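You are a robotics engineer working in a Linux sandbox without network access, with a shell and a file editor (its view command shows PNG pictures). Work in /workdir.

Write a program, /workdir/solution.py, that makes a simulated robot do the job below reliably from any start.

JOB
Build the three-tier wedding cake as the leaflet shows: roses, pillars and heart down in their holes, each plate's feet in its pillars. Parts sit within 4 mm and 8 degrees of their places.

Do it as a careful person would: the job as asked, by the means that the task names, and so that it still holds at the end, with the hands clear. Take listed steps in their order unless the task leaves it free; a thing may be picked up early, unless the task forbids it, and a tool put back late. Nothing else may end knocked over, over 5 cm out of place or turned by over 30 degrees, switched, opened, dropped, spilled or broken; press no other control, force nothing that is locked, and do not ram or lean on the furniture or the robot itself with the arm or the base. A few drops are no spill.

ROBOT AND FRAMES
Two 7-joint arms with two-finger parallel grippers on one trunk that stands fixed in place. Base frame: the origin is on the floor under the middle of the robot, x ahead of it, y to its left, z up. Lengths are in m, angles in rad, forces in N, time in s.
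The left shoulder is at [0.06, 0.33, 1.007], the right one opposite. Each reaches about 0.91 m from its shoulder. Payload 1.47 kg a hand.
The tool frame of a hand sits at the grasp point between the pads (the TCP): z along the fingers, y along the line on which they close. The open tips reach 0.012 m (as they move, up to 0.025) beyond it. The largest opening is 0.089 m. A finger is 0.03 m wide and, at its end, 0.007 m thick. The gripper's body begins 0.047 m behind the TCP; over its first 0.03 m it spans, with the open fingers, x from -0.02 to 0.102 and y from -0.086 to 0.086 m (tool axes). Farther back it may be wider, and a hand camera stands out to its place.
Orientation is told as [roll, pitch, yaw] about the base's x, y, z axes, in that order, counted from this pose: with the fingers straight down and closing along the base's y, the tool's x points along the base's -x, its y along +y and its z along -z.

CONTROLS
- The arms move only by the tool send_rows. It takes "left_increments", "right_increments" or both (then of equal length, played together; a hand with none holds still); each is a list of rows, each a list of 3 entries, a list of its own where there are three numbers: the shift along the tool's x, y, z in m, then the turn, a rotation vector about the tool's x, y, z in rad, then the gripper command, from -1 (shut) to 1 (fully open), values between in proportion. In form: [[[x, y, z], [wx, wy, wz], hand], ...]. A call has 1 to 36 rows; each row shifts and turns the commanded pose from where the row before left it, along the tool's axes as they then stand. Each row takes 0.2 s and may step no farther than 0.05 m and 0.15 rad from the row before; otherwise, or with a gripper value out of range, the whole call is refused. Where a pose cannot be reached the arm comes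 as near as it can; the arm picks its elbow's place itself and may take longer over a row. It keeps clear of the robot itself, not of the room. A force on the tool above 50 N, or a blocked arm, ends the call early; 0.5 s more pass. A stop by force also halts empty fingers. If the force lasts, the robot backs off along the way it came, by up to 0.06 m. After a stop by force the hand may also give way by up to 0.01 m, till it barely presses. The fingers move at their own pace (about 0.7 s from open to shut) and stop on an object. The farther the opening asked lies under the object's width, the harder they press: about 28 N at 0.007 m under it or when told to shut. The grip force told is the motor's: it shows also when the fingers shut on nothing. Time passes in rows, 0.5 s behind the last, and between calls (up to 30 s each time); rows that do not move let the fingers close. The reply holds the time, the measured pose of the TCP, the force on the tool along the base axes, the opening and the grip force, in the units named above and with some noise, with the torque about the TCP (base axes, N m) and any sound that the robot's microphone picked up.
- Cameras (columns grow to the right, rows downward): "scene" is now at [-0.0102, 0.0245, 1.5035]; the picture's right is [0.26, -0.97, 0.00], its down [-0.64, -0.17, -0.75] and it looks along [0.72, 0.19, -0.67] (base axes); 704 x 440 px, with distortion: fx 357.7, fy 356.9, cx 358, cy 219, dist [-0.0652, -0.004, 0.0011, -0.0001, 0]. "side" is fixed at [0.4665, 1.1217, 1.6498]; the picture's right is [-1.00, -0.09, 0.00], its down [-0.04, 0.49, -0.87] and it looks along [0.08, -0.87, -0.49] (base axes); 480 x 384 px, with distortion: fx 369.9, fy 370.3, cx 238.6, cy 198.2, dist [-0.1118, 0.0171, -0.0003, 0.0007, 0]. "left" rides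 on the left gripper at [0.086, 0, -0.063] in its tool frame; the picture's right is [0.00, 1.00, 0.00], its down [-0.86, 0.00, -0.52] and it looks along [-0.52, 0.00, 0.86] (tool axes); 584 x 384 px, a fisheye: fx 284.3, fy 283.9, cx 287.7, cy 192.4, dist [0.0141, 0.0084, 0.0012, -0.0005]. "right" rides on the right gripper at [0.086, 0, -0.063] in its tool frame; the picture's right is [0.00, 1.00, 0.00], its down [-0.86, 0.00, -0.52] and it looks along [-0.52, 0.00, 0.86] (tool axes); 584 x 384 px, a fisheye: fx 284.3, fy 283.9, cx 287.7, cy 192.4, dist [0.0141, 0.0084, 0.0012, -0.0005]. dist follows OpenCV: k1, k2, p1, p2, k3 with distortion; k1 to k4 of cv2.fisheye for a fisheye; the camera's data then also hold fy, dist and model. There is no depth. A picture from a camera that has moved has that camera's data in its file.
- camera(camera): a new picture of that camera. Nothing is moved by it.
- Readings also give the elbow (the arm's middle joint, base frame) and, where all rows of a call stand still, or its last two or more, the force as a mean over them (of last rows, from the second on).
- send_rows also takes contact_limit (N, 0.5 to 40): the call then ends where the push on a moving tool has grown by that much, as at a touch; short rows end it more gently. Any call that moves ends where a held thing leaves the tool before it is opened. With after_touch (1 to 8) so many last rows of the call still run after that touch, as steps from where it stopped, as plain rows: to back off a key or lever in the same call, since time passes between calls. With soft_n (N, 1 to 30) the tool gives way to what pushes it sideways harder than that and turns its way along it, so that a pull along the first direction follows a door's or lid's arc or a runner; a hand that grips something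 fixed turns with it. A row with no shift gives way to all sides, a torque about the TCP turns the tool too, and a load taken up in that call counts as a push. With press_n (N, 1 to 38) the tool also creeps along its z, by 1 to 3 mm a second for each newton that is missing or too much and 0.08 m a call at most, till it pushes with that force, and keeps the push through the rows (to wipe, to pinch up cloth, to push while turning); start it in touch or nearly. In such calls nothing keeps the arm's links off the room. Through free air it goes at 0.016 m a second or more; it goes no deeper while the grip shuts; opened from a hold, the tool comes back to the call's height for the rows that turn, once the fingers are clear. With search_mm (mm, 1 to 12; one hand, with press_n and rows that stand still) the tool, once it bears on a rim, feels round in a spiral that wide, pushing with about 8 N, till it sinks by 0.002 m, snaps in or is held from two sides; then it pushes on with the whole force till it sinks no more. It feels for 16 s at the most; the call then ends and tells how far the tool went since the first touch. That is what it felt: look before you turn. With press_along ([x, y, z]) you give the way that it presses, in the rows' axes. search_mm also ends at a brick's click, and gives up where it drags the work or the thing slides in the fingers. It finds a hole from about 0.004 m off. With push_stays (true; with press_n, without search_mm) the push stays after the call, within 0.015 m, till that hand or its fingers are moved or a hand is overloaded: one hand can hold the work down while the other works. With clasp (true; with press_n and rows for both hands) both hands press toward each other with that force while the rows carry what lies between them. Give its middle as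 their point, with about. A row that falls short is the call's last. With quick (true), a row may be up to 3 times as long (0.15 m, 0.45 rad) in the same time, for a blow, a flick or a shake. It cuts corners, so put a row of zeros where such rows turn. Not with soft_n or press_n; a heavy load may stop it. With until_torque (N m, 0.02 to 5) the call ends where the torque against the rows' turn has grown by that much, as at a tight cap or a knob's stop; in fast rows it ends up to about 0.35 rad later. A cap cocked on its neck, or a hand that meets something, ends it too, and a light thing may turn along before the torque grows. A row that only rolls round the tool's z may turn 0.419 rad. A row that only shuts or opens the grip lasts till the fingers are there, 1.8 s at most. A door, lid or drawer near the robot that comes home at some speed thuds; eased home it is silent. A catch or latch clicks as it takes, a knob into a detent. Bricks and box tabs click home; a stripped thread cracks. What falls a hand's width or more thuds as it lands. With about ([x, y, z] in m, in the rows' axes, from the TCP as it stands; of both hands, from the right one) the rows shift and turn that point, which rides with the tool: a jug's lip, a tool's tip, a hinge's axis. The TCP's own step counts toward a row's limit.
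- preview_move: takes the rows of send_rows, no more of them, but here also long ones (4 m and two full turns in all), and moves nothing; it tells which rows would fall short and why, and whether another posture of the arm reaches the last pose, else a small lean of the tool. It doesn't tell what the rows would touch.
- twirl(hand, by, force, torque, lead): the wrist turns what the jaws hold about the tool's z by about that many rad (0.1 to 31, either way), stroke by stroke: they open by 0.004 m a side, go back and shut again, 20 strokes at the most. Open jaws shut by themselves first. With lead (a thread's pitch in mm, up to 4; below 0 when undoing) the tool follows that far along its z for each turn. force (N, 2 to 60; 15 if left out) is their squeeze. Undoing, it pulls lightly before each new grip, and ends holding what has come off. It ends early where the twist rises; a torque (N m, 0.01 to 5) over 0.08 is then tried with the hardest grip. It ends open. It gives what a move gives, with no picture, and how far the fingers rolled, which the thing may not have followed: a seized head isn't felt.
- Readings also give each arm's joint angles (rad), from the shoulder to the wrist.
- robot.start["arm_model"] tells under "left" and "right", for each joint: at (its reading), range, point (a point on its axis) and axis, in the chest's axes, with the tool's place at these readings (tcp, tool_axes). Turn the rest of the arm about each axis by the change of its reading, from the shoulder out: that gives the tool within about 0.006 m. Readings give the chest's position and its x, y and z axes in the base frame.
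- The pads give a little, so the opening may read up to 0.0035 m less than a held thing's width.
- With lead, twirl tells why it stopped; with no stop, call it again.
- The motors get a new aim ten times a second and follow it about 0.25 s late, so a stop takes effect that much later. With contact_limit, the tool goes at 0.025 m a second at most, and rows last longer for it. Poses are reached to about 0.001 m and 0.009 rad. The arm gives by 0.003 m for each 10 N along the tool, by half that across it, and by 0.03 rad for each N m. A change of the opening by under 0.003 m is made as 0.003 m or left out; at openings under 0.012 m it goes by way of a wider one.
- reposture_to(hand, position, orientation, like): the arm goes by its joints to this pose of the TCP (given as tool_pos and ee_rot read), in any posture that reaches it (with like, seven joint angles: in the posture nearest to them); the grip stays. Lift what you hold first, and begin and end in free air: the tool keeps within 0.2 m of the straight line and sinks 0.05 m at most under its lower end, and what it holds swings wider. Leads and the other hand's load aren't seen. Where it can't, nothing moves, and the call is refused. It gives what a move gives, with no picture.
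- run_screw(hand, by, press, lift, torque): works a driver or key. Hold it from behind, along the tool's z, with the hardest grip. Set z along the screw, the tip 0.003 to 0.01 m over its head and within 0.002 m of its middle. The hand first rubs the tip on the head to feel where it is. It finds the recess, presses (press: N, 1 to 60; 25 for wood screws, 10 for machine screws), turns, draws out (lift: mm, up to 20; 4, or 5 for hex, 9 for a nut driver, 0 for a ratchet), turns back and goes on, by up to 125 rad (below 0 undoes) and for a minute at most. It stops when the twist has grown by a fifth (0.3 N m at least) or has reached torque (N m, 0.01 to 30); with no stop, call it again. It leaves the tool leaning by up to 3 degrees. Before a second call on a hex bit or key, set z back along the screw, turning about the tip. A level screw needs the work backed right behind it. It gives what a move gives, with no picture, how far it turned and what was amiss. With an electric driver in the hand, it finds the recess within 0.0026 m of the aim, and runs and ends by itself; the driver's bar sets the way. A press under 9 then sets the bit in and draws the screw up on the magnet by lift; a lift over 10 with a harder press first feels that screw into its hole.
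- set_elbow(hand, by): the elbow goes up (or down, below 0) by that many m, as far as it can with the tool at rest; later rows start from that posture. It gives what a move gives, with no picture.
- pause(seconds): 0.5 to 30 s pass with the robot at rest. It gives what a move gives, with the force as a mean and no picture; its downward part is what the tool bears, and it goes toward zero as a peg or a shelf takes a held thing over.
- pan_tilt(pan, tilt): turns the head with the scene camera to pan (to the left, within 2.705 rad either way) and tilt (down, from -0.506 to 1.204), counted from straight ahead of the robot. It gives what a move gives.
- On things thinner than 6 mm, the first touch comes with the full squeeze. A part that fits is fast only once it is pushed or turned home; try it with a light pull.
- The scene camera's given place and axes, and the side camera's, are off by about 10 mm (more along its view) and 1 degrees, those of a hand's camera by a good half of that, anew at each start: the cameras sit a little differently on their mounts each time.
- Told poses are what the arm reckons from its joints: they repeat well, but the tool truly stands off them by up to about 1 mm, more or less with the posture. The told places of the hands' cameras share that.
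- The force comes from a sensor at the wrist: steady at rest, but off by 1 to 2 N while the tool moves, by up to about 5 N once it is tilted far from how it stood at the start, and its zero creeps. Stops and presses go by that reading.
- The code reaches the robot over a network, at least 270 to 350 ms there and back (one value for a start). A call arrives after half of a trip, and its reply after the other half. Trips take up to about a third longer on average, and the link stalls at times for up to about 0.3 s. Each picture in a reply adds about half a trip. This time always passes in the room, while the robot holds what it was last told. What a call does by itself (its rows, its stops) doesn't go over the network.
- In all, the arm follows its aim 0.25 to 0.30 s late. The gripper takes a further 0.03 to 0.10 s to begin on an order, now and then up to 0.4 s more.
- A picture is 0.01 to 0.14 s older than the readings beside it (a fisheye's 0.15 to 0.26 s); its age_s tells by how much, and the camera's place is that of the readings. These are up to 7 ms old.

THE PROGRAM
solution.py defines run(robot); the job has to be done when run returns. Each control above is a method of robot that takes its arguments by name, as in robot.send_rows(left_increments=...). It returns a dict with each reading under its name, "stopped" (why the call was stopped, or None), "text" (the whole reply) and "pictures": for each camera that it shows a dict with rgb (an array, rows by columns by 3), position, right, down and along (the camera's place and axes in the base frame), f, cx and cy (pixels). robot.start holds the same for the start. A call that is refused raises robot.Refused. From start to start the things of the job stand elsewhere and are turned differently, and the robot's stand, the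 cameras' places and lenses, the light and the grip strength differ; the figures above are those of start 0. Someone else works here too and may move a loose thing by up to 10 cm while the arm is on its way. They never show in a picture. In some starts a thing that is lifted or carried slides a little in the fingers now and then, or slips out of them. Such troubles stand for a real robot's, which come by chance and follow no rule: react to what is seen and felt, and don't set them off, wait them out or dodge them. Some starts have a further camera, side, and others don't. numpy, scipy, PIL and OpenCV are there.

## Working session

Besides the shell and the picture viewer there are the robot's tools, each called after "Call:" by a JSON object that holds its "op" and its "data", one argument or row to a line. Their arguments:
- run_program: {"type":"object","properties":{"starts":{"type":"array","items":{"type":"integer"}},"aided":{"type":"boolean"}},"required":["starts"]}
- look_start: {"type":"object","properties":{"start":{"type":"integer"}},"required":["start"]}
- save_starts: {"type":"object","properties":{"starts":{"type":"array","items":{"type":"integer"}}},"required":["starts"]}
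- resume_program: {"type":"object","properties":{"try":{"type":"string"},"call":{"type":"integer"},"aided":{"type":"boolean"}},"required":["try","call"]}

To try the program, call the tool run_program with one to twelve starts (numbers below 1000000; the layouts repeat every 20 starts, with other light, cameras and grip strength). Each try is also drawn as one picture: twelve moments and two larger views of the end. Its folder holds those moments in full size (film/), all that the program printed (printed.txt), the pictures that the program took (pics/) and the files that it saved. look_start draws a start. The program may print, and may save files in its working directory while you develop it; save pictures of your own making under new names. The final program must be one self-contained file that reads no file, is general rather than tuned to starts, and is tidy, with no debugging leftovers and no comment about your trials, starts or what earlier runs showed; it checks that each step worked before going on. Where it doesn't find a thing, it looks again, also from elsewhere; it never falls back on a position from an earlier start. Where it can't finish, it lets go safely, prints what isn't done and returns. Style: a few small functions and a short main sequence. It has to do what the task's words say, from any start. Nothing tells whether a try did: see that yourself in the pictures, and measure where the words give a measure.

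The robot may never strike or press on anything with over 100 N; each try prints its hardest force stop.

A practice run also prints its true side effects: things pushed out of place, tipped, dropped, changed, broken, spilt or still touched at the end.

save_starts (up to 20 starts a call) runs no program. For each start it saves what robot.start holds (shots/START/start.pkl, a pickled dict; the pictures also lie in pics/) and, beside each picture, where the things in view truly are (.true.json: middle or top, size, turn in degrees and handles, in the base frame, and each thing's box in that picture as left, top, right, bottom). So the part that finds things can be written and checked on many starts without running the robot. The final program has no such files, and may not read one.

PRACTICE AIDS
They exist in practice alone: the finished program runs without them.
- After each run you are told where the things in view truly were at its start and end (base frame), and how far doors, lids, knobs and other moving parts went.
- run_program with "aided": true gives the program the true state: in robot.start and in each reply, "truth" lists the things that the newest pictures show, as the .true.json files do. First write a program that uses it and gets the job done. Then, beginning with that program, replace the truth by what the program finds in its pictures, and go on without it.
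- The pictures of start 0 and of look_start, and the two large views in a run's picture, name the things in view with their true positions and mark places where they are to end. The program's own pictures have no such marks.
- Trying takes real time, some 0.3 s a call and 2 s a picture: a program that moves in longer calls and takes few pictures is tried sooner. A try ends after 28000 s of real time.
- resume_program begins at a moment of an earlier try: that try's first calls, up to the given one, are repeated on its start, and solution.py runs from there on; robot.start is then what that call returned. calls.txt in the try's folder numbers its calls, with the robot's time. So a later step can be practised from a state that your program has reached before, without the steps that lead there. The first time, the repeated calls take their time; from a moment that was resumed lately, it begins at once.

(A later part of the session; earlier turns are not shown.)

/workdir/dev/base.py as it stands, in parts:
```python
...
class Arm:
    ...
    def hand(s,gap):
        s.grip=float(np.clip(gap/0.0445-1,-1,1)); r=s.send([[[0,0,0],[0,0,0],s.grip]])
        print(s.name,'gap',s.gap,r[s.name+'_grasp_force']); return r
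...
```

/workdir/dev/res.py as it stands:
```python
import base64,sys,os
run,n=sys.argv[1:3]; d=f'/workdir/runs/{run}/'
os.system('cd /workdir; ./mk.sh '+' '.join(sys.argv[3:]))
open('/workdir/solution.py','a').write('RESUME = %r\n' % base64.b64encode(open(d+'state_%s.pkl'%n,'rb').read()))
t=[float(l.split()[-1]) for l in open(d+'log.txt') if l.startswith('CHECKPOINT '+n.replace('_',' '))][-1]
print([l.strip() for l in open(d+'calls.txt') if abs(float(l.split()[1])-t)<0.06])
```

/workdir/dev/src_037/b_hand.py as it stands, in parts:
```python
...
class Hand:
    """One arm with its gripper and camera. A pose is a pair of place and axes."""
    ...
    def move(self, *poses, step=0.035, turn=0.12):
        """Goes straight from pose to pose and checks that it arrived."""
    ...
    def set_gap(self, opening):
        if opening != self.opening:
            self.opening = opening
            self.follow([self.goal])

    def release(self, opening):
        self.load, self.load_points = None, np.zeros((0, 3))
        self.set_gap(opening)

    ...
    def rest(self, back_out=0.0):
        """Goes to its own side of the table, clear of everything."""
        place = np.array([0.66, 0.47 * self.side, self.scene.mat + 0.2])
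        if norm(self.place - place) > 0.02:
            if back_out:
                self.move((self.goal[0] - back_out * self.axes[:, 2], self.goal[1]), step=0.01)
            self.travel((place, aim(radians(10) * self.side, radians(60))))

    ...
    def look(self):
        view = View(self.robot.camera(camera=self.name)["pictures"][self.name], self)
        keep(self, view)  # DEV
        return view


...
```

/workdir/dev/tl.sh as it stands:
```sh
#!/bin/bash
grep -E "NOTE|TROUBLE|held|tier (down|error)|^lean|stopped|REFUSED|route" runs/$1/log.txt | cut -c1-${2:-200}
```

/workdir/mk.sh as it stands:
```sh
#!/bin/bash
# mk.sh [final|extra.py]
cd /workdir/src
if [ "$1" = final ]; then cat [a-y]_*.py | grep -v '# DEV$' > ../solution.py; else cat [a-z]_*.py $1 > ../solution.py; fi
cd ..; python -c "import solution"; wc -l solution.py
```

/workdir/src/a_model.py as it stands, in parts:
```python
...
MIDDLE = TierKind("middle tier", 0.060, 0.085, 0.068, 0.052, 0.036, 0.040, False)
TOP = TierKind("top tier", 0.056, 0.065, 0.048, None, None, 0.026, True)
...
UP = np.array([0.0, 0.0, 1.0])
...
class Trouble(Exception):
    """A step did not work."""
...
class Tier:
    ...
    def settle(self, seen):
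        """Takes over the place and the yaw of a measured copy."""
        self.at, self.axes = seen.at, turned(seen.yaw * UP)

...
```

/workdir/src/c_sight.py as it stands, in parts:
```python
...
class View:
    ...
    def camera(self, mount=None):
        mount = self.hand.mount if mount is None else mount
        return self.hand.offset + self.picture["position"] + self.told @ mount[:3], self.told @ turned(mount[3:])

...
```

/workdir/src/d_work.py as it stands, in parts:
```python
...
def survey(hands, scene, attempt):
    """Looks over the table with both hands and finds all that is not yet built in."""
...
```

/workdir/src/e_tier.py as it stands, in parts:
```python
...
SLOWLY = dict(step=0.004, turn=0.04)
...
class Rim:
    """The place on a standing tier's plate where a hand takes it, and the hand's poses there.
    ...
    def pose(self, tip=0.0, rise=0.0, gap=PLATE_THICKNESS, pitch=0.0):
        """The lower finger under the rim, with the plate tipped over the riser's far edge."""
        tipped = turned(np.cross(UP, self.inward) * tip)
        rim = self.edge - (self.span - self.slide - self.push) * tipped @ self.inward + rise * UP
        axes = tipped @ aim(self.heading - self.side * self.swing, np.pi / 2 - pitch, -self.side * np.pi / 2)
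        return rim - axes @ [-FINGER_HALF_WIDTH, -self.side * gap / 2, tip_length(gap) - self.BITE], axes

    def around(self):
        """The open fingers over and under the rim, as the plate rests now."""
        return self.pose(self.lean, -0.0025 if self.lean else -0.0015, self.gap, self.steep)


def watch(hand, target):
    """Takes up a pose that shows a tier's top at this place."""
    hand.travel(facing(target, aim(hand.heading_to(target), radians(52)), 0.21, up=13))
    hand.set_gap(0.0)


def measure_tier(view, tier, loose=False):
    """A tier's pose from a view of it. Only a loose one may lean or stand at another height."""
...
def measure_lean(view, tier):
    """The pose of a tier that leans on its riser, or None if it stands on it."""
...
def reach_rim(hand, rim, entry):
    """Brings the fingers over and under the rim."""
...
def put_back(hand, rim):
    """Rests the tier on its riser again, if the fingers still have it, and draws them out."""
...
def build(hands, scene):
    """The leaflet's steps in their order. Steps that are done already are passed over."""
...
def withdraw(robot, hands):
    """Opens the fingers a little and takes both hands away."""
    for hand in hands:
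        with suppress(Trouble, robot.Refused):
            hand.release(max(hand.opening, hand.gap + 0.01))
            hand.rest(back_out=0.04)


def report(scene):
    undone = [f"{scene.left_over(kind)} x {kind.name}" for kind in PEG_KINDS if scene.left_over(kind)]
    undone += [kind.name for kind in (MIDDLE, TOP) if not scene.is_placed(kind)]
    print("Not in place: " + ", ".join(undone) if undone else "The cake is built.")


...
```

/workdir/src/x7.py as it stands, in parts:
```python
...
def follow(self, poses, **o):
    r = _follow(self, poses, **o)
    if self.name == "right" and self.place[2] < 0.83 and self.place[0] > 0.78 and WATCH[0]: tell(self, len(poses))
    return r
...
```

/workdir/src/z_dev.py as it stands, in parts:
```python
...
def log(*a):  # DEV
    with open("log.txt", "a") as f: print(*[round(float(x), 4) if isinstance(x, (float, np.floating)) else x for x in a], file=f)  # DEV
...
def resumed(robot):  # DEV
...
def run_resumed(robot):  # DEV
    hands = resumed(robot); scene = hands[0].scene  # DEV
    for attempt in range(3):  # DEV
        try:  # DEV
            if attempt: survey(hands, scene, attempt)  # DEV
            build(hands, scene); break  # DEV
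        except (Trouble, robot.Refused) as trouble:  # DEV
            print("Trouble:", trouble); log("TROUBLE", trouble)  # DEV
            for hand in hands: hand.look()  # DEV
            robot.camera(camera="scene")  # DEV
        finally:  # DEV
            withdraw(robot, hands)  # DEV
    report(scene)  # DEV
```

Call:
{"op": "resume_program", "data": {
  "try": "038_start88883",
  "call": 397
}}

```text
start 88883: the program ran to its end; ended at 906 s after 126 calls; force stops 0; side effects: none; picture: runs/048_start88883/film.png
truly, at the start (base frame, m): bottom cake tier middle [0.776, 0.03, 0.779], turned -92.0 degrees; pink sugar rose middle [0.614, -0.37, 0.762], turned -92.0 degrees; pink sugar rose middle [0.615, -0.31, 0.762], turned -92.0 degrees; pink sugar rose middle [0.617, -0.25, 0.762], turned -92.0 degrees; pink sugar rose middle [0.619, -0.19, 0.762], turned -92.0 degrees; large red sugar rose middle [0.621, -0.13, 0.765], turned -92.0 degrees; long pillar middle [0.686, 0.208, 0.783], turned -92.0 degrees; long pillar middle [0.688, 0.27, 0.783], turned -92.0 degrees; long pillar middle [0.69, 0.332, 0.783], turned -92.0 degrees; long pillar middle [0.692, 0.394, 0.783], turned -92.0 degrees; middle cake tier middle [0.829, 0.294, 0.79], turned -92.0 degrees; small yellow sugar rose middle [0.684, -0.372, 0.76], turned -92.0 degrees; small yellow sugar rose middle [0.685, -0.312, 0.76], turned -92.0 degrees; small yellow sugar rose middle [0.687, -0.252, 0.76], turned -92.0 degrees; small yellow sugar rose middle [0.689, -0.192, 0.76], turned -92.0 degrees; short pillar middle [0.621, 0.21, 0.773], turned -92.0 degrees
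truly, at the end (base frame, m): bottom cake tier middle [0.776, 0.03, 0.779], turned -92.0 degrees; pink sugar rose middle [0.697, 0.032, 0.822], turned -53.0 degrees; pink sugar rose middle [0.773, -0.048, 0.822], turned -77.0 degrees; pink sugar rose middle [0.779, 0.109, 0.822], turned -69.0 degrees; pink sugar rose middle [0.855, 0.028, 0.822], turned -82.0 degrees; long pillar middle [0.812, -0.007, 0.843], turned -117.0 degrees; long pillar middle [0.739, -0.005, 0.843], turned -118.0 degrees; long pillar middle [0.741, 0.068, 0.843], turned -120.0 degrees; middle cake tier middle [0.776, 0.03, 0.913], turned -92.0 degrees; small yellow sugar rose middle [0.724, 0.033, 0.945], turned -59.0 degrees; small yellow sugar rose middle [0.775, -0.021, 0.945], turned -70.0 degrees; small yellow sugar rose middle [0.778, 0.083, 0.945], turned -70.0 degrees; short pillar middle [0.801, 0.004, 0.958], turned -77.0 degrees; short pillar middle [0.803, 0.055, 0.958], turned -106.0 degrees; short pillar middle [0.75, 0.005, 0.958], turned -130.0 degrees; short pillar middle [0.752, 0.056, 0.958], turned -103.0 degrees
Trouble: practice drop
The cake is built.
```

```bash
cd /workdir && dev/tl.sh 048_start88883; awk '/^leaning/{f=1} f&&/^right rows/' runs/048_start88883/log.txt | sed -n 3,12p | sed 's/q \[[^]]*\]//' | cut -c1-150
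```

```text
TROUBLE practice drop
lean 1.1948 0.0577 [ 0.8165 -0.1796  0.8121] [ 19. 102.]
leaning [ 0.8162 -0.1777  0.8122] [ 19.     102.      -0.4685] [([32.0, 10.0], 1.3), ([38.0, 10.0], 1.4), ([32.0, 16.0], -0.3)]
  held [-58.9 -54.2  52.1]
  held [-59.2 -54.   51.9]
tier down -1.9524
tier error [-0.7262 -0.1982 -0.0002]
right rows 7 at [ 0.8301 -0.2899  0.7986] err [0.3799 0.2636 0.5857]  F [-0.4 -1.2  0.6] gap 0.0159 t 811.1 G 0.1 
right rows 10 at [ 0.816  -0.268   0.7905] err [0.0206 0.4526 0.7817]  F [-0.8 -1.4  0.4] gap 0.0159 t 814.1 G 0.0 
right rows 1 at [ 0.8167 -0.2681  0.7925] err [0.7103 0.1263 2.3909]  F [-0.4 -0.6  3.9] gap 0.0043 t 816.2 G 25.7 
right rows 10 at [ 0.8278 -0.3003  0.7929] err [ 0.7168  2.191  -0.721 ]  F [-0.8 -0.6  1. ] gap 0.0041 t 819.9 G 25.9 
right rows 4 at [ 0.8296 -0.2907  0.7946] err [ 0.158  -1.7911  0.6493]  F [-0.4  0.2  1.2] gap 0.0041 t 822.3 G 25.6 
right rows 4 at [ 0.8316 -0.2776  0.7924] err [-0.0294 -1.2859  1.1512]  F [-0.7 -1.   2.5] gap 0.0041 t 824.0 G 25.9 
right rows 12 at [ 0.8349 -0.267   0.788 ] err [-0.1402 -0.075  -0.9792]  F [-0.8 -1.   0.5] gap 0.0119 t 827.3 G 0.1 
right rows 1 at [ 0.8347 -0.2683  0.7898] err [0.0282 0.1368 1.8416]  F [-0.1 -0.1  3. ] gap 0.0041 t 829.0 G 26.1 
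right rows 5 at [ 0.8342 -0.2716  0.795 ] err [ 0.1562  0.4526 -1.7176]  F [-1.1 -1.  -0.8] gap 0.0041 t 831.8 G 25.8 
right rows 5 at [ 0.8339 -0.2735  0.8142] err [ 0.1115  0.0223 -0.7874]  F [-1.2 -1.1 -0.8] gap 0.0041 t 833.6 G 26.2 
```

```bash
cd /workdir && sed -i 's/for attempt in range(3):  # DEV/for attempt in range(ATTEMPTS):  # DEV/' src/z_dev.py && cat > src/x11.py <<'E'


_lift, _hover = lift_tier, hover_tier
PLAN = {MIDDLE: ["drop", "back"], TOP: ["back", "drop"]}
def lift_tier(hand, tier, rim):
    lifted = _lift(hand, tier, rim)
    if PLAN[tier.kind][:1] == ["drop"]:
        PLAN[tier.kind].pop(0)
        hand.opening = 0.03; hand.follow([hand.goal])
        hand.move((hand.goal[0] - 0.02 * rim.inward, hand.goal[1]), step=0.01)
        raise Trouble("practice drop")
    return lifted
def hover_tier(hand, helper, goal, over_hand):
    _hover(hand, helper, goal, over_hand)
    if PLAN[goal.kind][:1] == ["back"]:
        PLAN[goal.kind].pop(0)
        raise Trouble("practice put back")
E
python dev/res.py 038_start88883 long_pillar x11.py
```

```text
1343 solution.py
['218 370.6 s send_rows']
```

Call:
{"op": "resume_program", "data": {
  "try": "038_start88883",
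  "call": 218
}}

```text
start 88883: the program ran to its end; ended at 1172 s after 474 calls; force stops 0; side effects: none; picture: runs/049_start88883/film.png
truly, at the start (base frame, m): bottom cake tier middle [0.776, 0.03, 0.779], turned -92.0 degrees; pink sugar rose middle [0.614, -0.37, 0.762], turned -92.0 degrees; pink sugar rose middle [0.615, -0.31, 0.762], turned -92.0 degrees; pink sugar rose middle [0.617, -0.25, 0.762], turned -92.0 degrees; pink sugar rose middle [0.619, -0.19, 0.762], turned -92.0 degrees; large red sugar rose middle [0.621, -0.13, 0.765], turned -92.0 degrees; long pillar middle [0.686, 0.208, 0.783], turned -92.0 degrees; long pillar middle [0.688, 0.27, 0.783], turned -92.0 degrees; long pillar middle [0.69, 0.332, 0.783], turned -92.0 degrees; long pillar middle [0.692, 0.394, 0.783], turned -92.0 degrees; middle cake tier middle [0.829, 0.294, 0.79], turned -92.0 degrees; small yellow sugar rose middle [0.684, -0.372, 0.76], turned -92.0 degrees; small yellow sugar rose middle [0.685, -0.312, 0.76], turned -92.0 degrees; small yellow sugar rose middle [0.687, -0.252, 0.76], turned -92.0 degrees; small yellow sugar rose middle [0.689, -0.192, 0.76], turned -92.0 degrees; short pillar middle [0.621, 0.21, 0.773], turned -92.0 degrees
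truly, at the end (base frame, m): bottom cake tier middle [0.776, 0.03, 0.779], turned -92.0 degrees; pink sugar rose middle [0.697, 0.032, 0.822], turned -53.0 degrees; pink sugar rose middle [0.773, -0.048, 0.822], turned -77.0 degrees; pink sugar rose middle [0.779, 0.109, 0.822], turned -69.0 degrees; pink sugar rose middle [0.855, 0.028, 0.822], turned -82.0 degrees; long pillar middle [0.812, -0.007, 0.843], turned -117.0 degrees; long pillar middle [0.814, 0.066, 0.843], turned -112.0 degrees; long pillar middle [0.738, -0.005, 0.843], turned -118.0 degrees; long pillar middle [0.741, 0.068, 0.843], turned -120.0 degrees; middle cake tier middle [0.776, 0.031, 0.913], turned -92.0 degrees; small yellow sugar rose middle [0.725, 0.033, 0.945], turned -59.0 degrees; small yellow sugar rose middle [0.774, -0.021, 0.945], turned -71.0 degrees; small yellow sugar rose middle [0.779, 0.083, 0.945], turned -70.0 degrees; small yellow sugar rose middle [0.829, 0.029, 0.945], turned -98.0 degrees; short pillar middle [0.801, 0.004, 0.958], turned -79.0 degrees; short pillar middle [0.803, 0.055, 0.958], turned -106.0 degrees
Trouble: practice drop
Trouble: practice put back
Trouble: the right arm did not arrive (stopped in row 4 (right hand): the held thing left the tool; the commanded pose is now the measured one)
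Trouble: the top tier lies too low for the fingers
Trouble: the top tier lies too low for the fingers
Trouble: the top tier lies too low for the fingers
Not in place: 1 x heart, top tier
```

```bash
cd /workdir && dev/tl.sh 049_start88883 170; cat > src/x12.py <<'E'


def run_resumed(robot):
    hands = resumed(robot); scene = hands[0].scene
    top = scene.tiers[TOP]; top.handled = True; top.at = np.array([0.8284, -0.2335, 0.819])
    hands[1].opening = 0.0
    put_back(hands[1], Rim(hands[1], top)); withdraw(robot, hands)
    for attempt in range(1, 3):
        try:
            survey(hands, scene, attempt); build(hands, scene); break
        except Trouble as trouble:
            print("Trouble:", trouble); log("TROUBLE", trouble)
        finally:
            withdraw(robot, hands)
    report(scene)
E
python dev/res.py 038_start88883 short_pillar x12.py
```

```text
TROUBLE practice drop
lean 0.866 -0.0065 [0.8234 0.2202 0.8168] [ 14. -96.]
leaning [0.822  0.2211 0.8169] [  14.4586 -104.1103    5.1051] [([-44.0, 10.0], -1.8), ([-32.0, 16.0], -3.3), ([-50.0, 10.0], -1.7)]
NOTE bite 0.0081 0.0043
  held [-73.6  54.7  69.2]
  held [-73.6  55.   69.2]
TROUBLE practice put back
lean 0.9896 0.0321 [0.8196 0.2207 0.8168] [ 14. -99.]
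leaning [0.8199 0.2221 0.8169] [  14.4365 -103.9544    5.0495] [([-44.0, 10.0], -1.7), ([-32.0, 16.0], -3.3), ([-50.0, 10.0], -1.7)]
  held [-71.3  54.6  69.5]
  held [-71.4  55.2  69.3]
tier down -1.7641
tier error [-0.1391  0.1982 -1.3298]
right rows 5 at [ 0.8358 -0.2715  0.7934] err [ 0.0615  0.4685 -3.4291] q [-0.78  1.62  1.28  1.36  0.51  0.18 -0.7 ] F [-0.9 -0.9  0.4] gap 0.0 t 956.6 G 22.7 stopped in
TROUBLE the right arm did not arrive (stopped in row 4 (right hand): the held thing left the tool; the commanded pose is now the measured one)
REFUSED reposture (0.6, 0.7)
lean 1.1171 0.0595 [ 0.8183 -0.1703  0.8102] [16.5 99. ]
TROUBLE the top tier lies too low for the fingers
lean 1.0353 0.0413 [ 0.8183 -0.1703  0.8102] [16.5 99. ]
TROUBLE the top tier lies too low for the fingers
lean 1.1159 0.0696 [ 0.8183 -0.1703  0.8102] [16.5 99. ]
TROUBLE the top tier lies too low for the fingers
1341 solution.py
['397 687.2 s send_rows']
```

```bash
cd /workdir && cp solution.py dev/x12_solution.py; for r in 049 048; do echo $r; awk '/=== tier top/{f=1} f&&/^right rows|measured/' runs/${r}_start88883/log.txt | grep -A11 -m1 measured | sed -n '1p;5,12p' | sed 's/q \[[^]]*\]//' | cut -c1-140; done
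```

```text
049
measured top tier [ 0.8283 -0.2335  0.819 ] [ 0.      0.     -1.2016] 1 0.0
right rows 10 at [ 0.8354 -0.3038  0.7706] err [ 0.3964  0.1663 -0.5313]  F [-0.8 -1.1  0.7] gap 0.0267 t 940.4 G 0.0 
right rows 1 at [ 0.838  -0.3058  0.7755] err [ 2.7982 -1.9168  4.6344]  F [ 1.6 -2.4  4.7] gap 0.0081 t 942.4 G 28.1 
right rows 12 at [ 0.8305 -0.3023  0.7935] err [ 0.503   0.2788 -0.2743]  F [-0.9 -0.2  0.1] gap 0.0041 t 945.9 G 26.2 
right rows 4 at [ 0.8318 -0.2891  0.794 ] err [ 0.0331 -0.2013 -0.1297]  F [-0.9  0.3  1. ] gap 0.0041 t 948.4 G 26.6 
right rows 4 at [ 0.8334 -0.2771  0.7919] err [-0.0077 -0.8837  0.4595]  F [-1.  -0.7  3.2] gap 0.0041 t 950.0 G 26.2 
right rows 12 at [ 0.8365 -0.2677  0.7886] err [-0.0215 -0.9234 -0.5999]  F [-0.8 -0.9  0.7] gap 0.0119 t 953.3 G 0.1 
right rows 1 at [ 0.8365 -0.2682  0.7885] err [0.2866 0.0978 0.3226]  F [-0.6 -0.2  1.9] gap 0.0035 t 955.0 G 25.8 
right rows 5 at [ 0.8358 -0.2715  0.7934] err [ 0.0615  0.4685 -3.4291]  F [-0.9 -0.9  0.4] gap 0.0 t 956.6 G 22.7 stopped in row 4 (right h
048
measured top tier [ 0.828  -0.2338  0.819 ] [ 0.      0.     -1.1626] 1 0.0
right rows 10 at [ 0.8352 -0.3043  0.7717] err [ 0.5362 -0.055   0.5687]  F [-1.  -1.3  0.6] gap 0.0267 t 711.3 G 0.0 
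right rows 1 at [ 0.8376 -0.3059  0.7763] err [ 2.6681 -1.6275  4.8844]  F [ 1.7 -2.1  4.6] gap 0.0081 t 713.2 G 27.2 
right rows 12 at [ 0.8298 -0.3028  0.7936] err [ 0.1428  0.0575 -0.1743]  F [-1.  -0.8  0.2] gap 0.0041 t 716.5 G 25.6 
right rows 4 at [ 0.8315 -0.2893  0.7944] err [ 0.0729 -0.1226  0.2703]  F [-0.9 -1.   0.9] gap 0.0041 t 718.2 G 26.2 
right rows 4 at [ 0.8327 -0.2765  0.7921] err [-0.3679 -0.0051  0.6595]  F [-0.6 -0.9  1.2] gap 0.0041 t 719.9 G 26.3 
right rows 12 at [ 0.8362 -0.2679  0.7886] err [ 0.0182 -0.8448 -0.5999]  F [-0.9 -1.1  0.6] gap 0.0119 t 723.2 G 0.0 
right rows 1 at [ 0.8362 -0.2675  0.791 ] err [0.3263 1.0764 2.8226]  F [-0.1 -0.1  3.3] gap 0.0041 t 724.9 G 26.3 
right rows 5 at [ 0.8359 -0.2739  0.7952] err [ 0.5012 -1.6529 -1.6291]  F [-1.  -1.2 -1.3] gap 0.0041 t 726.8 G 26.4 
```

```bash
cd /workdir && grep -E " (94[0-9]|95[0-6])\.[0-9] s" runs/049_start88883/calls.txt | tr '\n' ';'; cat > src/x13.py <<'E'


_follow = Hand.follow
def tell(hand, tag):
    for t in hand.robot.camera(camera="scene").get("truth", []):
        if t["name"].startswith("top c"):
            c = hand.axes.T @ (np.array(t["centre"]) + hand.offset - hand.place) * 1e3
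            print(tag, t["centre"], t["yaw"], t["tilt"], "tool", c.round(1), "bite %.1f" % (65 - np.hypot(c[0] + 15, max(0, c[2] - 24))), "gap", hand.gap, "F", hand.force)
            return
    print(tag, "not listed")
def follow(self, poses, **o):
    r = _follow(self, poses, **o); tell(self, len(poses)); return r
def run_resumed(robot):
    robot.pan_tilt(pan=-0.92, tilt=0.7)
    hands = resumed(robot); hand = hands[1]; top = hand.scene.tiers[TOP]; top.at = np.array([0.8283, -0.2335, 0.819])
    Hand.follow = follow
    rim = Rim(hand, top); hand.opening = rim.gap; hand.goal = rim.around(); tell(hand, "start")
    with suppress(Trouble): lift_tier(hand, top, rim)
E
python dev/res.py 038_start88883 short_pillar x13.py
```

```text
543 940.4 s send_rows;544 940.7 s camera;545 942.4 s send_rows;546 945.9 s send_rows;547 948.4 s send_rows;548 950.0 s send_rows;549 953.3 s send_rows;550 955.0 s send_rows;551 956.6 s send_rows;1344 solution.py
['397 687.2 s send_rows']
```

Call:
{"op": "resume_program", "data": {
  "try": "049_start88883",
  "call": 544,
  "aided": true
}}

```text
start 88883: the program ran to its end; ended at 957 s after 19 calls; force stops 0; side effects: rose yellow on the floor; tier top is still touched; picture: runs/050_start88883/film.png
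truly, at the start (base frame, m): bottom cake tier middle [0.776, 0.03, 0.779], turned -92.0 degrees; pink sugar rose middle [0.614, -0.37, 0.762], turned -92.0 degrees; pink sugar rose middle [0.615, -0.31, 0.762], turned -92.0 degrees; pink sugar rose middle [0.617, -0.25, 0.762], turned -92.0 degrees; pink sugar rose middle [0.619, -0.19, 0.762], turned -92.0 degrees; large red sugar rose middle [0.621, -0.13, 0.765], turned -92.0 degrees; long pillar middle [0.686, 0.208, 0.783], turned -92.0 degrees; long pillar middle [0.688, 0.27, 0.783], turned -92.0 degrees; long pillar middle [0.69, 0.332, 0.783], turned -92.0 degrees; long pillar middle [0.692, 0.394, 0.783], turned -92.0 degrees; middle cake tier middle [0.829, 0.294, 0.79], turned -92.0 degrees; small yellow sugar rose middle [0.684, -0.372, 0.76], turned -92.0 degrees; small yellow sugar rose middle [0.685, -0.312, 0.76], turned -92.0 degrees; small yellow sugar rose middle [0.687, -0.252, 0.76], turned -92.0 degrees; small yellow sugar rose middle [0.689, -0.192, 0.76], turned -92.0 degrees; short pillar middle [0.621, 0.21, 0.773], turned -92.0 degrees
truly, at the end (base frame, m): 
start not listed
1 not listed
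12 not listed
4 not listed
4 not listed
12 not listed
1 not listed
5 not listed
5 not listed
```

```bash
cd /workdir && cp dev/final_a.py solution.py; ls runs/050_start88883/film runs/050_start88883/pics | tr '\n' ' '; diff <(cut -d' ' -f1-4 runs/049_start88883/calls.txt | head -544) <(cut -d' ' -f1-4 runs/050_start88883/calls.txt | head -544) | head -12; grep -E "^(left|right) rows" runs/050_start88883/log.txt | sed 's/q \[[^]]*\]//' | cut -c1-130
```

```text
runs/050_start88883/film: 00_368s.png 01_409s.png 02_481s.png 03_539s.png 04_636s.png 05_707s.png 06_828s.png 07_919s.png 08_940s.png 09_945s.png 10_954s.png 11_957s.png  runs/050_start88883/pics: 601_right.json 601_right.png 604_scene.json 604_scene.png 606_scene.json 606_scene.png 608_scene.json 608_scene.png 610_scene.json 610_scene.png 612_scene.json 612_scene.png 614_scene.json 614_scene.png 616_scene.json 616_scene.png 618_scene.json 618_scene.png 620_scene.json 620_scene.png 256,294c256,294
< 256 432.4 s reposture_to
< 257 433.5 s send_rows
< 258 434.9 s send_rows
< 259 436.8 s send_rows
< 260 438.9 s reposture_to
< 261 440.0 s send_rows
< 262 441.3 s send_rows
< 263 442.7 s send_rows
< 264 444.8 s reposture_to
< 265 445.9 s send_rows
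< 266 446.3 s camera
right rows 1 at [ 0.8382 -0.3071  0.7756] err [ 3.2458 -3.1432  4.4859]  F [ 1.4 -1.9  4.8] gap 0.0081 t 936.0 G 28.0 
right rows 12 at [ 0.8302 -0.304   0.7932] err [ 0.2524 -1.4307 -0.5572]  F [-1.2 -0.3  0.8] gap 0.0041 t 939.8 G 25.6 
right rows 4 at [ 0.8317 -0.2889  0.7943] err [-0.0175 -0.0108  0.1874]  F [-0.8 -0.3  0.2] gap 0.0041 t 942.2 G 25.5 
right rows 4 at [ 0.8335 -0.2766  0.7917] err [ 0.1417 -0.3933  0.2766]  F [-0.8 -0.8  1.9] gap 0.0041 t 944.5 G 25.8 
right rows 12 at [ 0.8373 -0.2668  0.7884] err [ 0.8278 -0.033  -0.7828]  F [-0.9 -1.   0.5] gap 0.0119 t 949.1 G 0.0 
right rows 1 at [ 0.8368 -0.267   0.7904] err [0.6359 1.2882 2.2397]  F [-0.1 -0.3  3.7] gap 0.0041 t 951.3 G 26.1 
right rows 5 at [ 0.8349 -0.2731  0.7953] err [-0.7891 -1.141  -1.512 ]  F [-1.1 -0.7 -1. ] gap 0.0041 t 953.7 G 26.4 
right rows 5 at [ 0.8357 -0.2735  0.8146] err [ 0.2036 -0.0512 -0.3702]  F [-0.9 -0.9 -0.6] gap 0.0041 t 956.4 G 26.4 
```

View /workdir/runs/050_start88883/film.png

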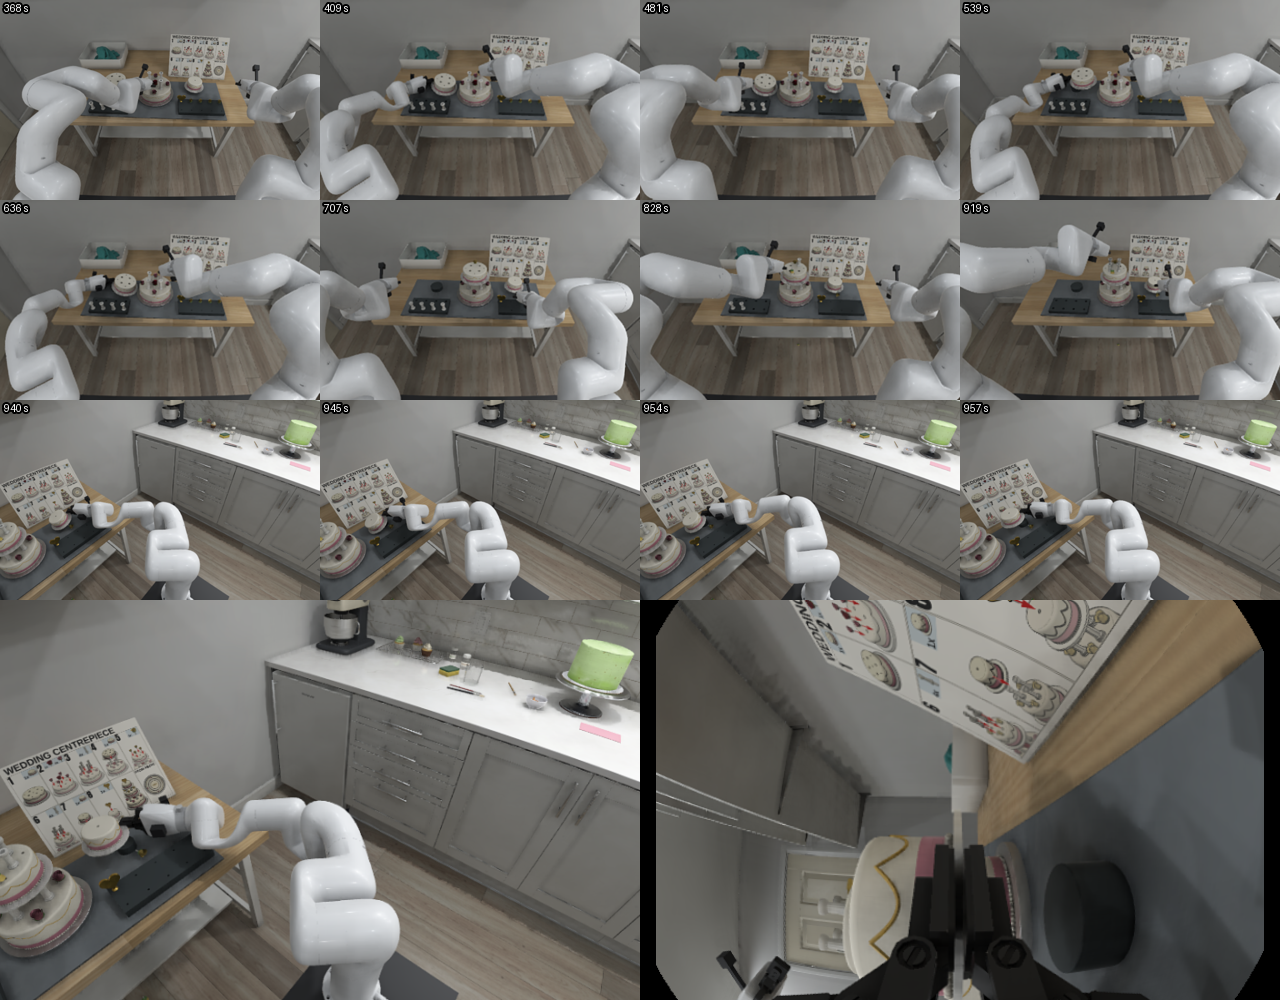

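```bash
cd /workdir && python dev/slide.py 038 049 032 2>&1 | cut -c1-170 | tail -11; cat > src/x14.py <<'E'


def run_resumed(robot):
    hands = resumed(robot); helper, hand = hands; top = hand.scene.tiers[TOP]
    watch(helper, top.at + 0.2 * UP + [0, 0.1, 0]); helper.rest()
    home = top.at.copy()
    for i in range(10):
        watch(hand, home)
        view = hand.look()
        if measure_lean(view, top): print("leans"); return
        top.settle(measure_tier(view, top))
        rim = Rim(hand, top); reach_rim(hand, rim, rim.around())
        hand.set_gap(0.0); g = hand.gap
        hand.move(rim.pose(np.arcsin(0.026 / rim.span)), **SLOWLY)
        hand.move(rim.pose(rise=0.03), **SLOWLY)
        hand.look()
        print(i, top.at, round(np.degrees(top.yaw)), g, hand.gap)
        rim.slide = (home - top.at) @ rim.inward - 0.003
        hand.move(rim.pose(np.arcsin(0.026 / rim.span)), **SLOWLY)
        hand.release(rim.gap); hand.move(rim.around(), **SLOWLY)
        hand.move((hand.goal[0] + 0.027 * hand.goal[1][:, 0], hand.goal[1]), step=0.006)
E
python dev/res.py 038_start88883 short_pillar x14.py
```

```text
032_start60 . . . . p1.8 . . l-3.8 . . y1.5 . . . . . s0.8 h1.0
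032_start63 . . r0.9 . p1.6 . . . . . y1.8 . y0.9 . . . . .
032_start64 . . . p0.8 p2.5 . . . . . . . y1.3 s0.9 s1.0 . . .
032_start65 . . . . p0.8 . . . . . y0.9 . . . . s0.8 . .
032_start66 . . . . . . . . . . y1.0 . . . . . . .
032_start67 . . r0.9 p0.9 p1.7 . . l-0.8 . . y1.8 . . . s-1.0 . . h0.7
032_start68 . . . . p1.7 . . l1.0 . . . . . . . . . h1.0
032_start69 . p0.9 . . p2.0 . . . l0.9 . y0.9 . . . . . . h0.8
038_start88883 . p0.7 . . p0.9 . . . . . y1.3 . . . . . . .
049_start88883 . . . . . s-0.8 . s-0.9
1347 solution.py
['397 687.2 s send_rows']
```

Call:
{"op": "resume_program", "data": {
  "try": "038_start88883",
  "call": 397
}}

```text
start 88883: the program crashed; ended at 930 s after 127 calls; force stops 0; side effects: tier top is still touched; wedding board is still touched; picture: runs/051_start88883/film.png
truly, at the start (base frame, m): bottom cake tier middle [0.776, 0.03, 0.779], turned -92.0 degrees; pink sugar rose middle [0.614, -0.37, 0.762], turned -92.0 degrees; pink sugar rose middle [0.615, -0.31, 0.762], turned -92.0 degrees; pink sugar rose middle [0.617, -0.25, 0.762], turned -92.0 degrees; pink sugar rose middle [0.619, -0.19, 0.762], turned -92.0 degrees; large red sugar rose middle [0.621, -0.13, 0.765], turned -92.0 degrees; long pillar middle [0.686, 0.208, 0.783], turned -92.0 degrees; long pillar middle [0.688, 0.27, 0.783], turned -92.0 degrees; long pillar middle [0.69, 0.332, 0.783], turned -92.0 degrees; long pillar middle [0.692, 0.394, 0.783], turned -92.0 degrees; middle cake tier middle [0.829, 0.294, 0.79], turned -92.0 degrees; small yellow sugar rose middle [0.684, -0.372, 0.76], turned -92.0 degrees; small yellow sugar rose middle [0.685, -0.312, 0.76], turned -92.0 degrees; small yellow sugar rose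 middle [0.687, -0.252, 0.76], turned -92.0 degrees; small yellow sugar rose middle [0.689, -0.192, 0.76], turned -92.0 degrees; short pillar middle [0.621, 0.21, 0.773], turned -92.0 degrees
truly, at the end (base frame, m): bottom cake tier middle [0.771, 0.03, 0.779], turned -92.0 degrees; pink sugar rose middle [0.692, 0.032, 0.822], turned -53.0 degrees; pink sugar rose middle [0.768, -0.049, 0.822], turned -78.0 degrees; pink sugar rose middle [0.775, 0.108, 0.822], turned -70.0 degrees; long pillar middle [0.734, -0.006, 0.843], turned -119.0 degrees; long pillar middle [0.737, 0.068, 0.843], turned -120.0 degrees; middle cake tier middle [0.771, 0.03, 0.913], turned -93.0 degrees; small yellow sugar rose middle [0.72, 0.033, 0.945], turned -60.0 degrees; small yellow sugar rose middle [0.77, -0.022, 0.945], turned -71.0 degrees; small yellow sugar rose middle [0.774, 0.082, 0.945], turned -70.0 degrees; small yellow sugar rose middle [0.823, 0.028, 0.945], turned -115.0 degrees; short pillar middle [0.796, 0.003, 0.958], turned -78.0 degrees; short pillar middle [0.798, 0.054, 0.958], turned -106.0 degrees; short pillar middle [0.745, 0.005, 0.958], turned -130.0 degrees; short pillar middle [0.747, 0.056, 0.958], turned -104.0 degrees; top cake tier middle [0.819, -0.231, 0.822], turned -115.0 degrees
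0 [ 0.8283 -0.2337  0.819 ] -1 0.0081 0.0041
1 [ 0.8266 -0.2281  0.819 ] -6 0.0084 0.0041
2 [ 0.8266 -0.229   0.819 ] -13 0.0081 0.0041
3 [ 0.825  -0.2299  0.819 ] -18 0.0084 0.0041
4 [ 0.8218 -0.2325  0.819 ] -21 0.0087 0.0041
Traceback (most recent call last):
  File "solution.py", line 1271, in run
    if RESUME: return run_resumed(robot)  # DEV
                      ~~~~~~~~~~~^^^^^^^
  File "solution.py", line 1341, in run_resumed
    hand.move(rim.pose(rise=0.03), **SLOWLY)
    ~~~~~~~~~^^^^^^^^^^^^^^^^^^^^^^^^^^^^^^^
  File "solution.py", line 292, in move
    raise Trouble(f"the {self.name} arm did not arrive ({stopped or 'out of reach'})")
<run_path>.Trouble: the right arm did not arrive (out of reach)
```

```bash
cd /workdir && cp dev/final_a.py solution.py; grep -E "^right rows (12|[2-6]) |^right rows 10" runs/051_start88883/log.txt | tail -12 | sed 's/right rows//; s/ gap.* t / t /' | cut -c1-170; tail -4 runs/051_start88883/log.txt | cut -c1-220; python - <<'E'
import cv2,glob,numpy as np
im=cv2.imread('/workdir/runs/051_start88883/film.png'); print(im.shape)
a=im[600:1000,0:640]; a=cv2.resize(a[40:300,250:640],None,fx=2,fy=2)
cv2.imwrite('/workdir/dev/m.png',a)
E
```

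```text
 12 at [ 0.8266 -0.299   0.793 ] err [-0.0895  0.0119 -0.7737] q [-0.88  1.82  1.48  1.54  0.34 -0.17 -0.8 ] F [-0.6 -0.9  0.3] t 846.8 G 26.0 
 12 at [ 0.8303 -0.3063  0.7706] err [-0.6261  0.0507 -0.5306] q [-0.56  1.22  0.84  1.4   0.74  0.03 -0.19] F [-0.9 -1.1  0.7] t 857.0 G 0.1 
 5 at [ 0.8437 -0.3294  0.7696] err [-1.3088 -0.2326 -1.2381] q [-0.52  1.22  0.76  1.31  0.72  0.11 -0.13] F [-0.9 -1.1  0.7] t 858.9 G 0.1 
 3 at [ 0.7935 -0.3616  0.8346] err [-0.0981 -0.3195 -0.619 ] q [-0.74  0.98  0.86  1.62  0.84  0.11 -0.21] F [-0.8 -1.1  0.5] t 861.0 G 0.1 
 2 at [ 0.7086 -0.2482  0.8869] err [0.3625 0.16   0.0446] q [ 0.13  0.48  0.    2.17  0.01 -0.41 -0.01] F [-0.7 -0.7  0.7] t 866.1 G 0.1 
 10 at [ 0.8285 -0.3027  0.7711] err [ 0.0714  0.238  -0.0298] q [-0.55  1.2   0.84  1.41  0.76  0.01 -0.19] F [-0.7 -1.3  0.8] t 880.4 G 0.1 
 12 at [ 0.8234 -0.299   0.7933] err [-0.0221  2.5505 -0.4728] q [-0.9   1.82  1.48  1.56  0.33 -0.18 -0.79] F [ 1.9  1.2 -0.3] t 885.9 G 25.7 
 12 at [ 0.8275 -0.3066  0.7694] err [-0.5355 -0.6232 -1.7298] q [-0.56  1.22  0.85  1.42  0.74  0.01 -0.2 ] F [-0.9 -1.5  1.2] t 896.2 G 0.0 
 5 at [ 0.8415 -0.3294  0.7693] err [-0.6179 -0.2409 -1.0323] q [-0.54  1.23  0.78  1.33  0.72  0.1  -0.15] F [-2.6 -0.3  3.5] t 898.1 G 0.1 
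 3 at [ 0.7916 -0.3599  0.8343] err [ 0.6335  1.2392 -0.5162] q [-0.74  0.98  0.86  1.63  0.84  0.1  -0.22] F [-1.  -1.2  0.5] t 900.9 G 0.0 
 2 at [ 0.7089 -0.2488  0.8867] err [ 0.6625 -0.44   -0.1554] q [ 0.13  0.48  0.    2.17  0.01 -0.41 -0.01] F [-0.8 -1.   0.7] t 907.0 G 0.0 
 12 at [ 0.8244 -0.2997  0.7925] err [ 0.4638  1.2343 -1.273 ] q [-0.89  1.82  1.48  1.55  0.34 -0.17 -0.79] F [0.5 0.9 0.1] t 927.4 G 25.8 
   picture 17 right
right rows 1 at [ 0.8316 -0.3049  0.776 ] err [ 2.6786 -2.4391  5.135 ] q [-0.55  1.21  0.85  1.4   0.77  0.   -0.2 ] F [ 1.5 -2.5  5.5] gap 0.0087 t 924.1 G 27.6 
right rows 12 at [ 0.8244 -0.2997  0.7925] err [ 0.4638  1.2343 -1.273 ] q [-0.89  1.82  1.48  1.55  0.34 -0.17 -0.79] F [0.5 0.9 0.1] gap 0.0041 t 927.4 G 25.8 
right rows 8 at [ 0.8252 -0.3092  0.8036] err [ 1.8994 -3.3525  8.6139] q [-0.95  1.98  1.59  1.52  0.35 -0.01 -0.76] F [ 3.6 -2.8 12.5] gap 0.0041 t 929.9 G 26.3 
(1000, 1280, 3)
```

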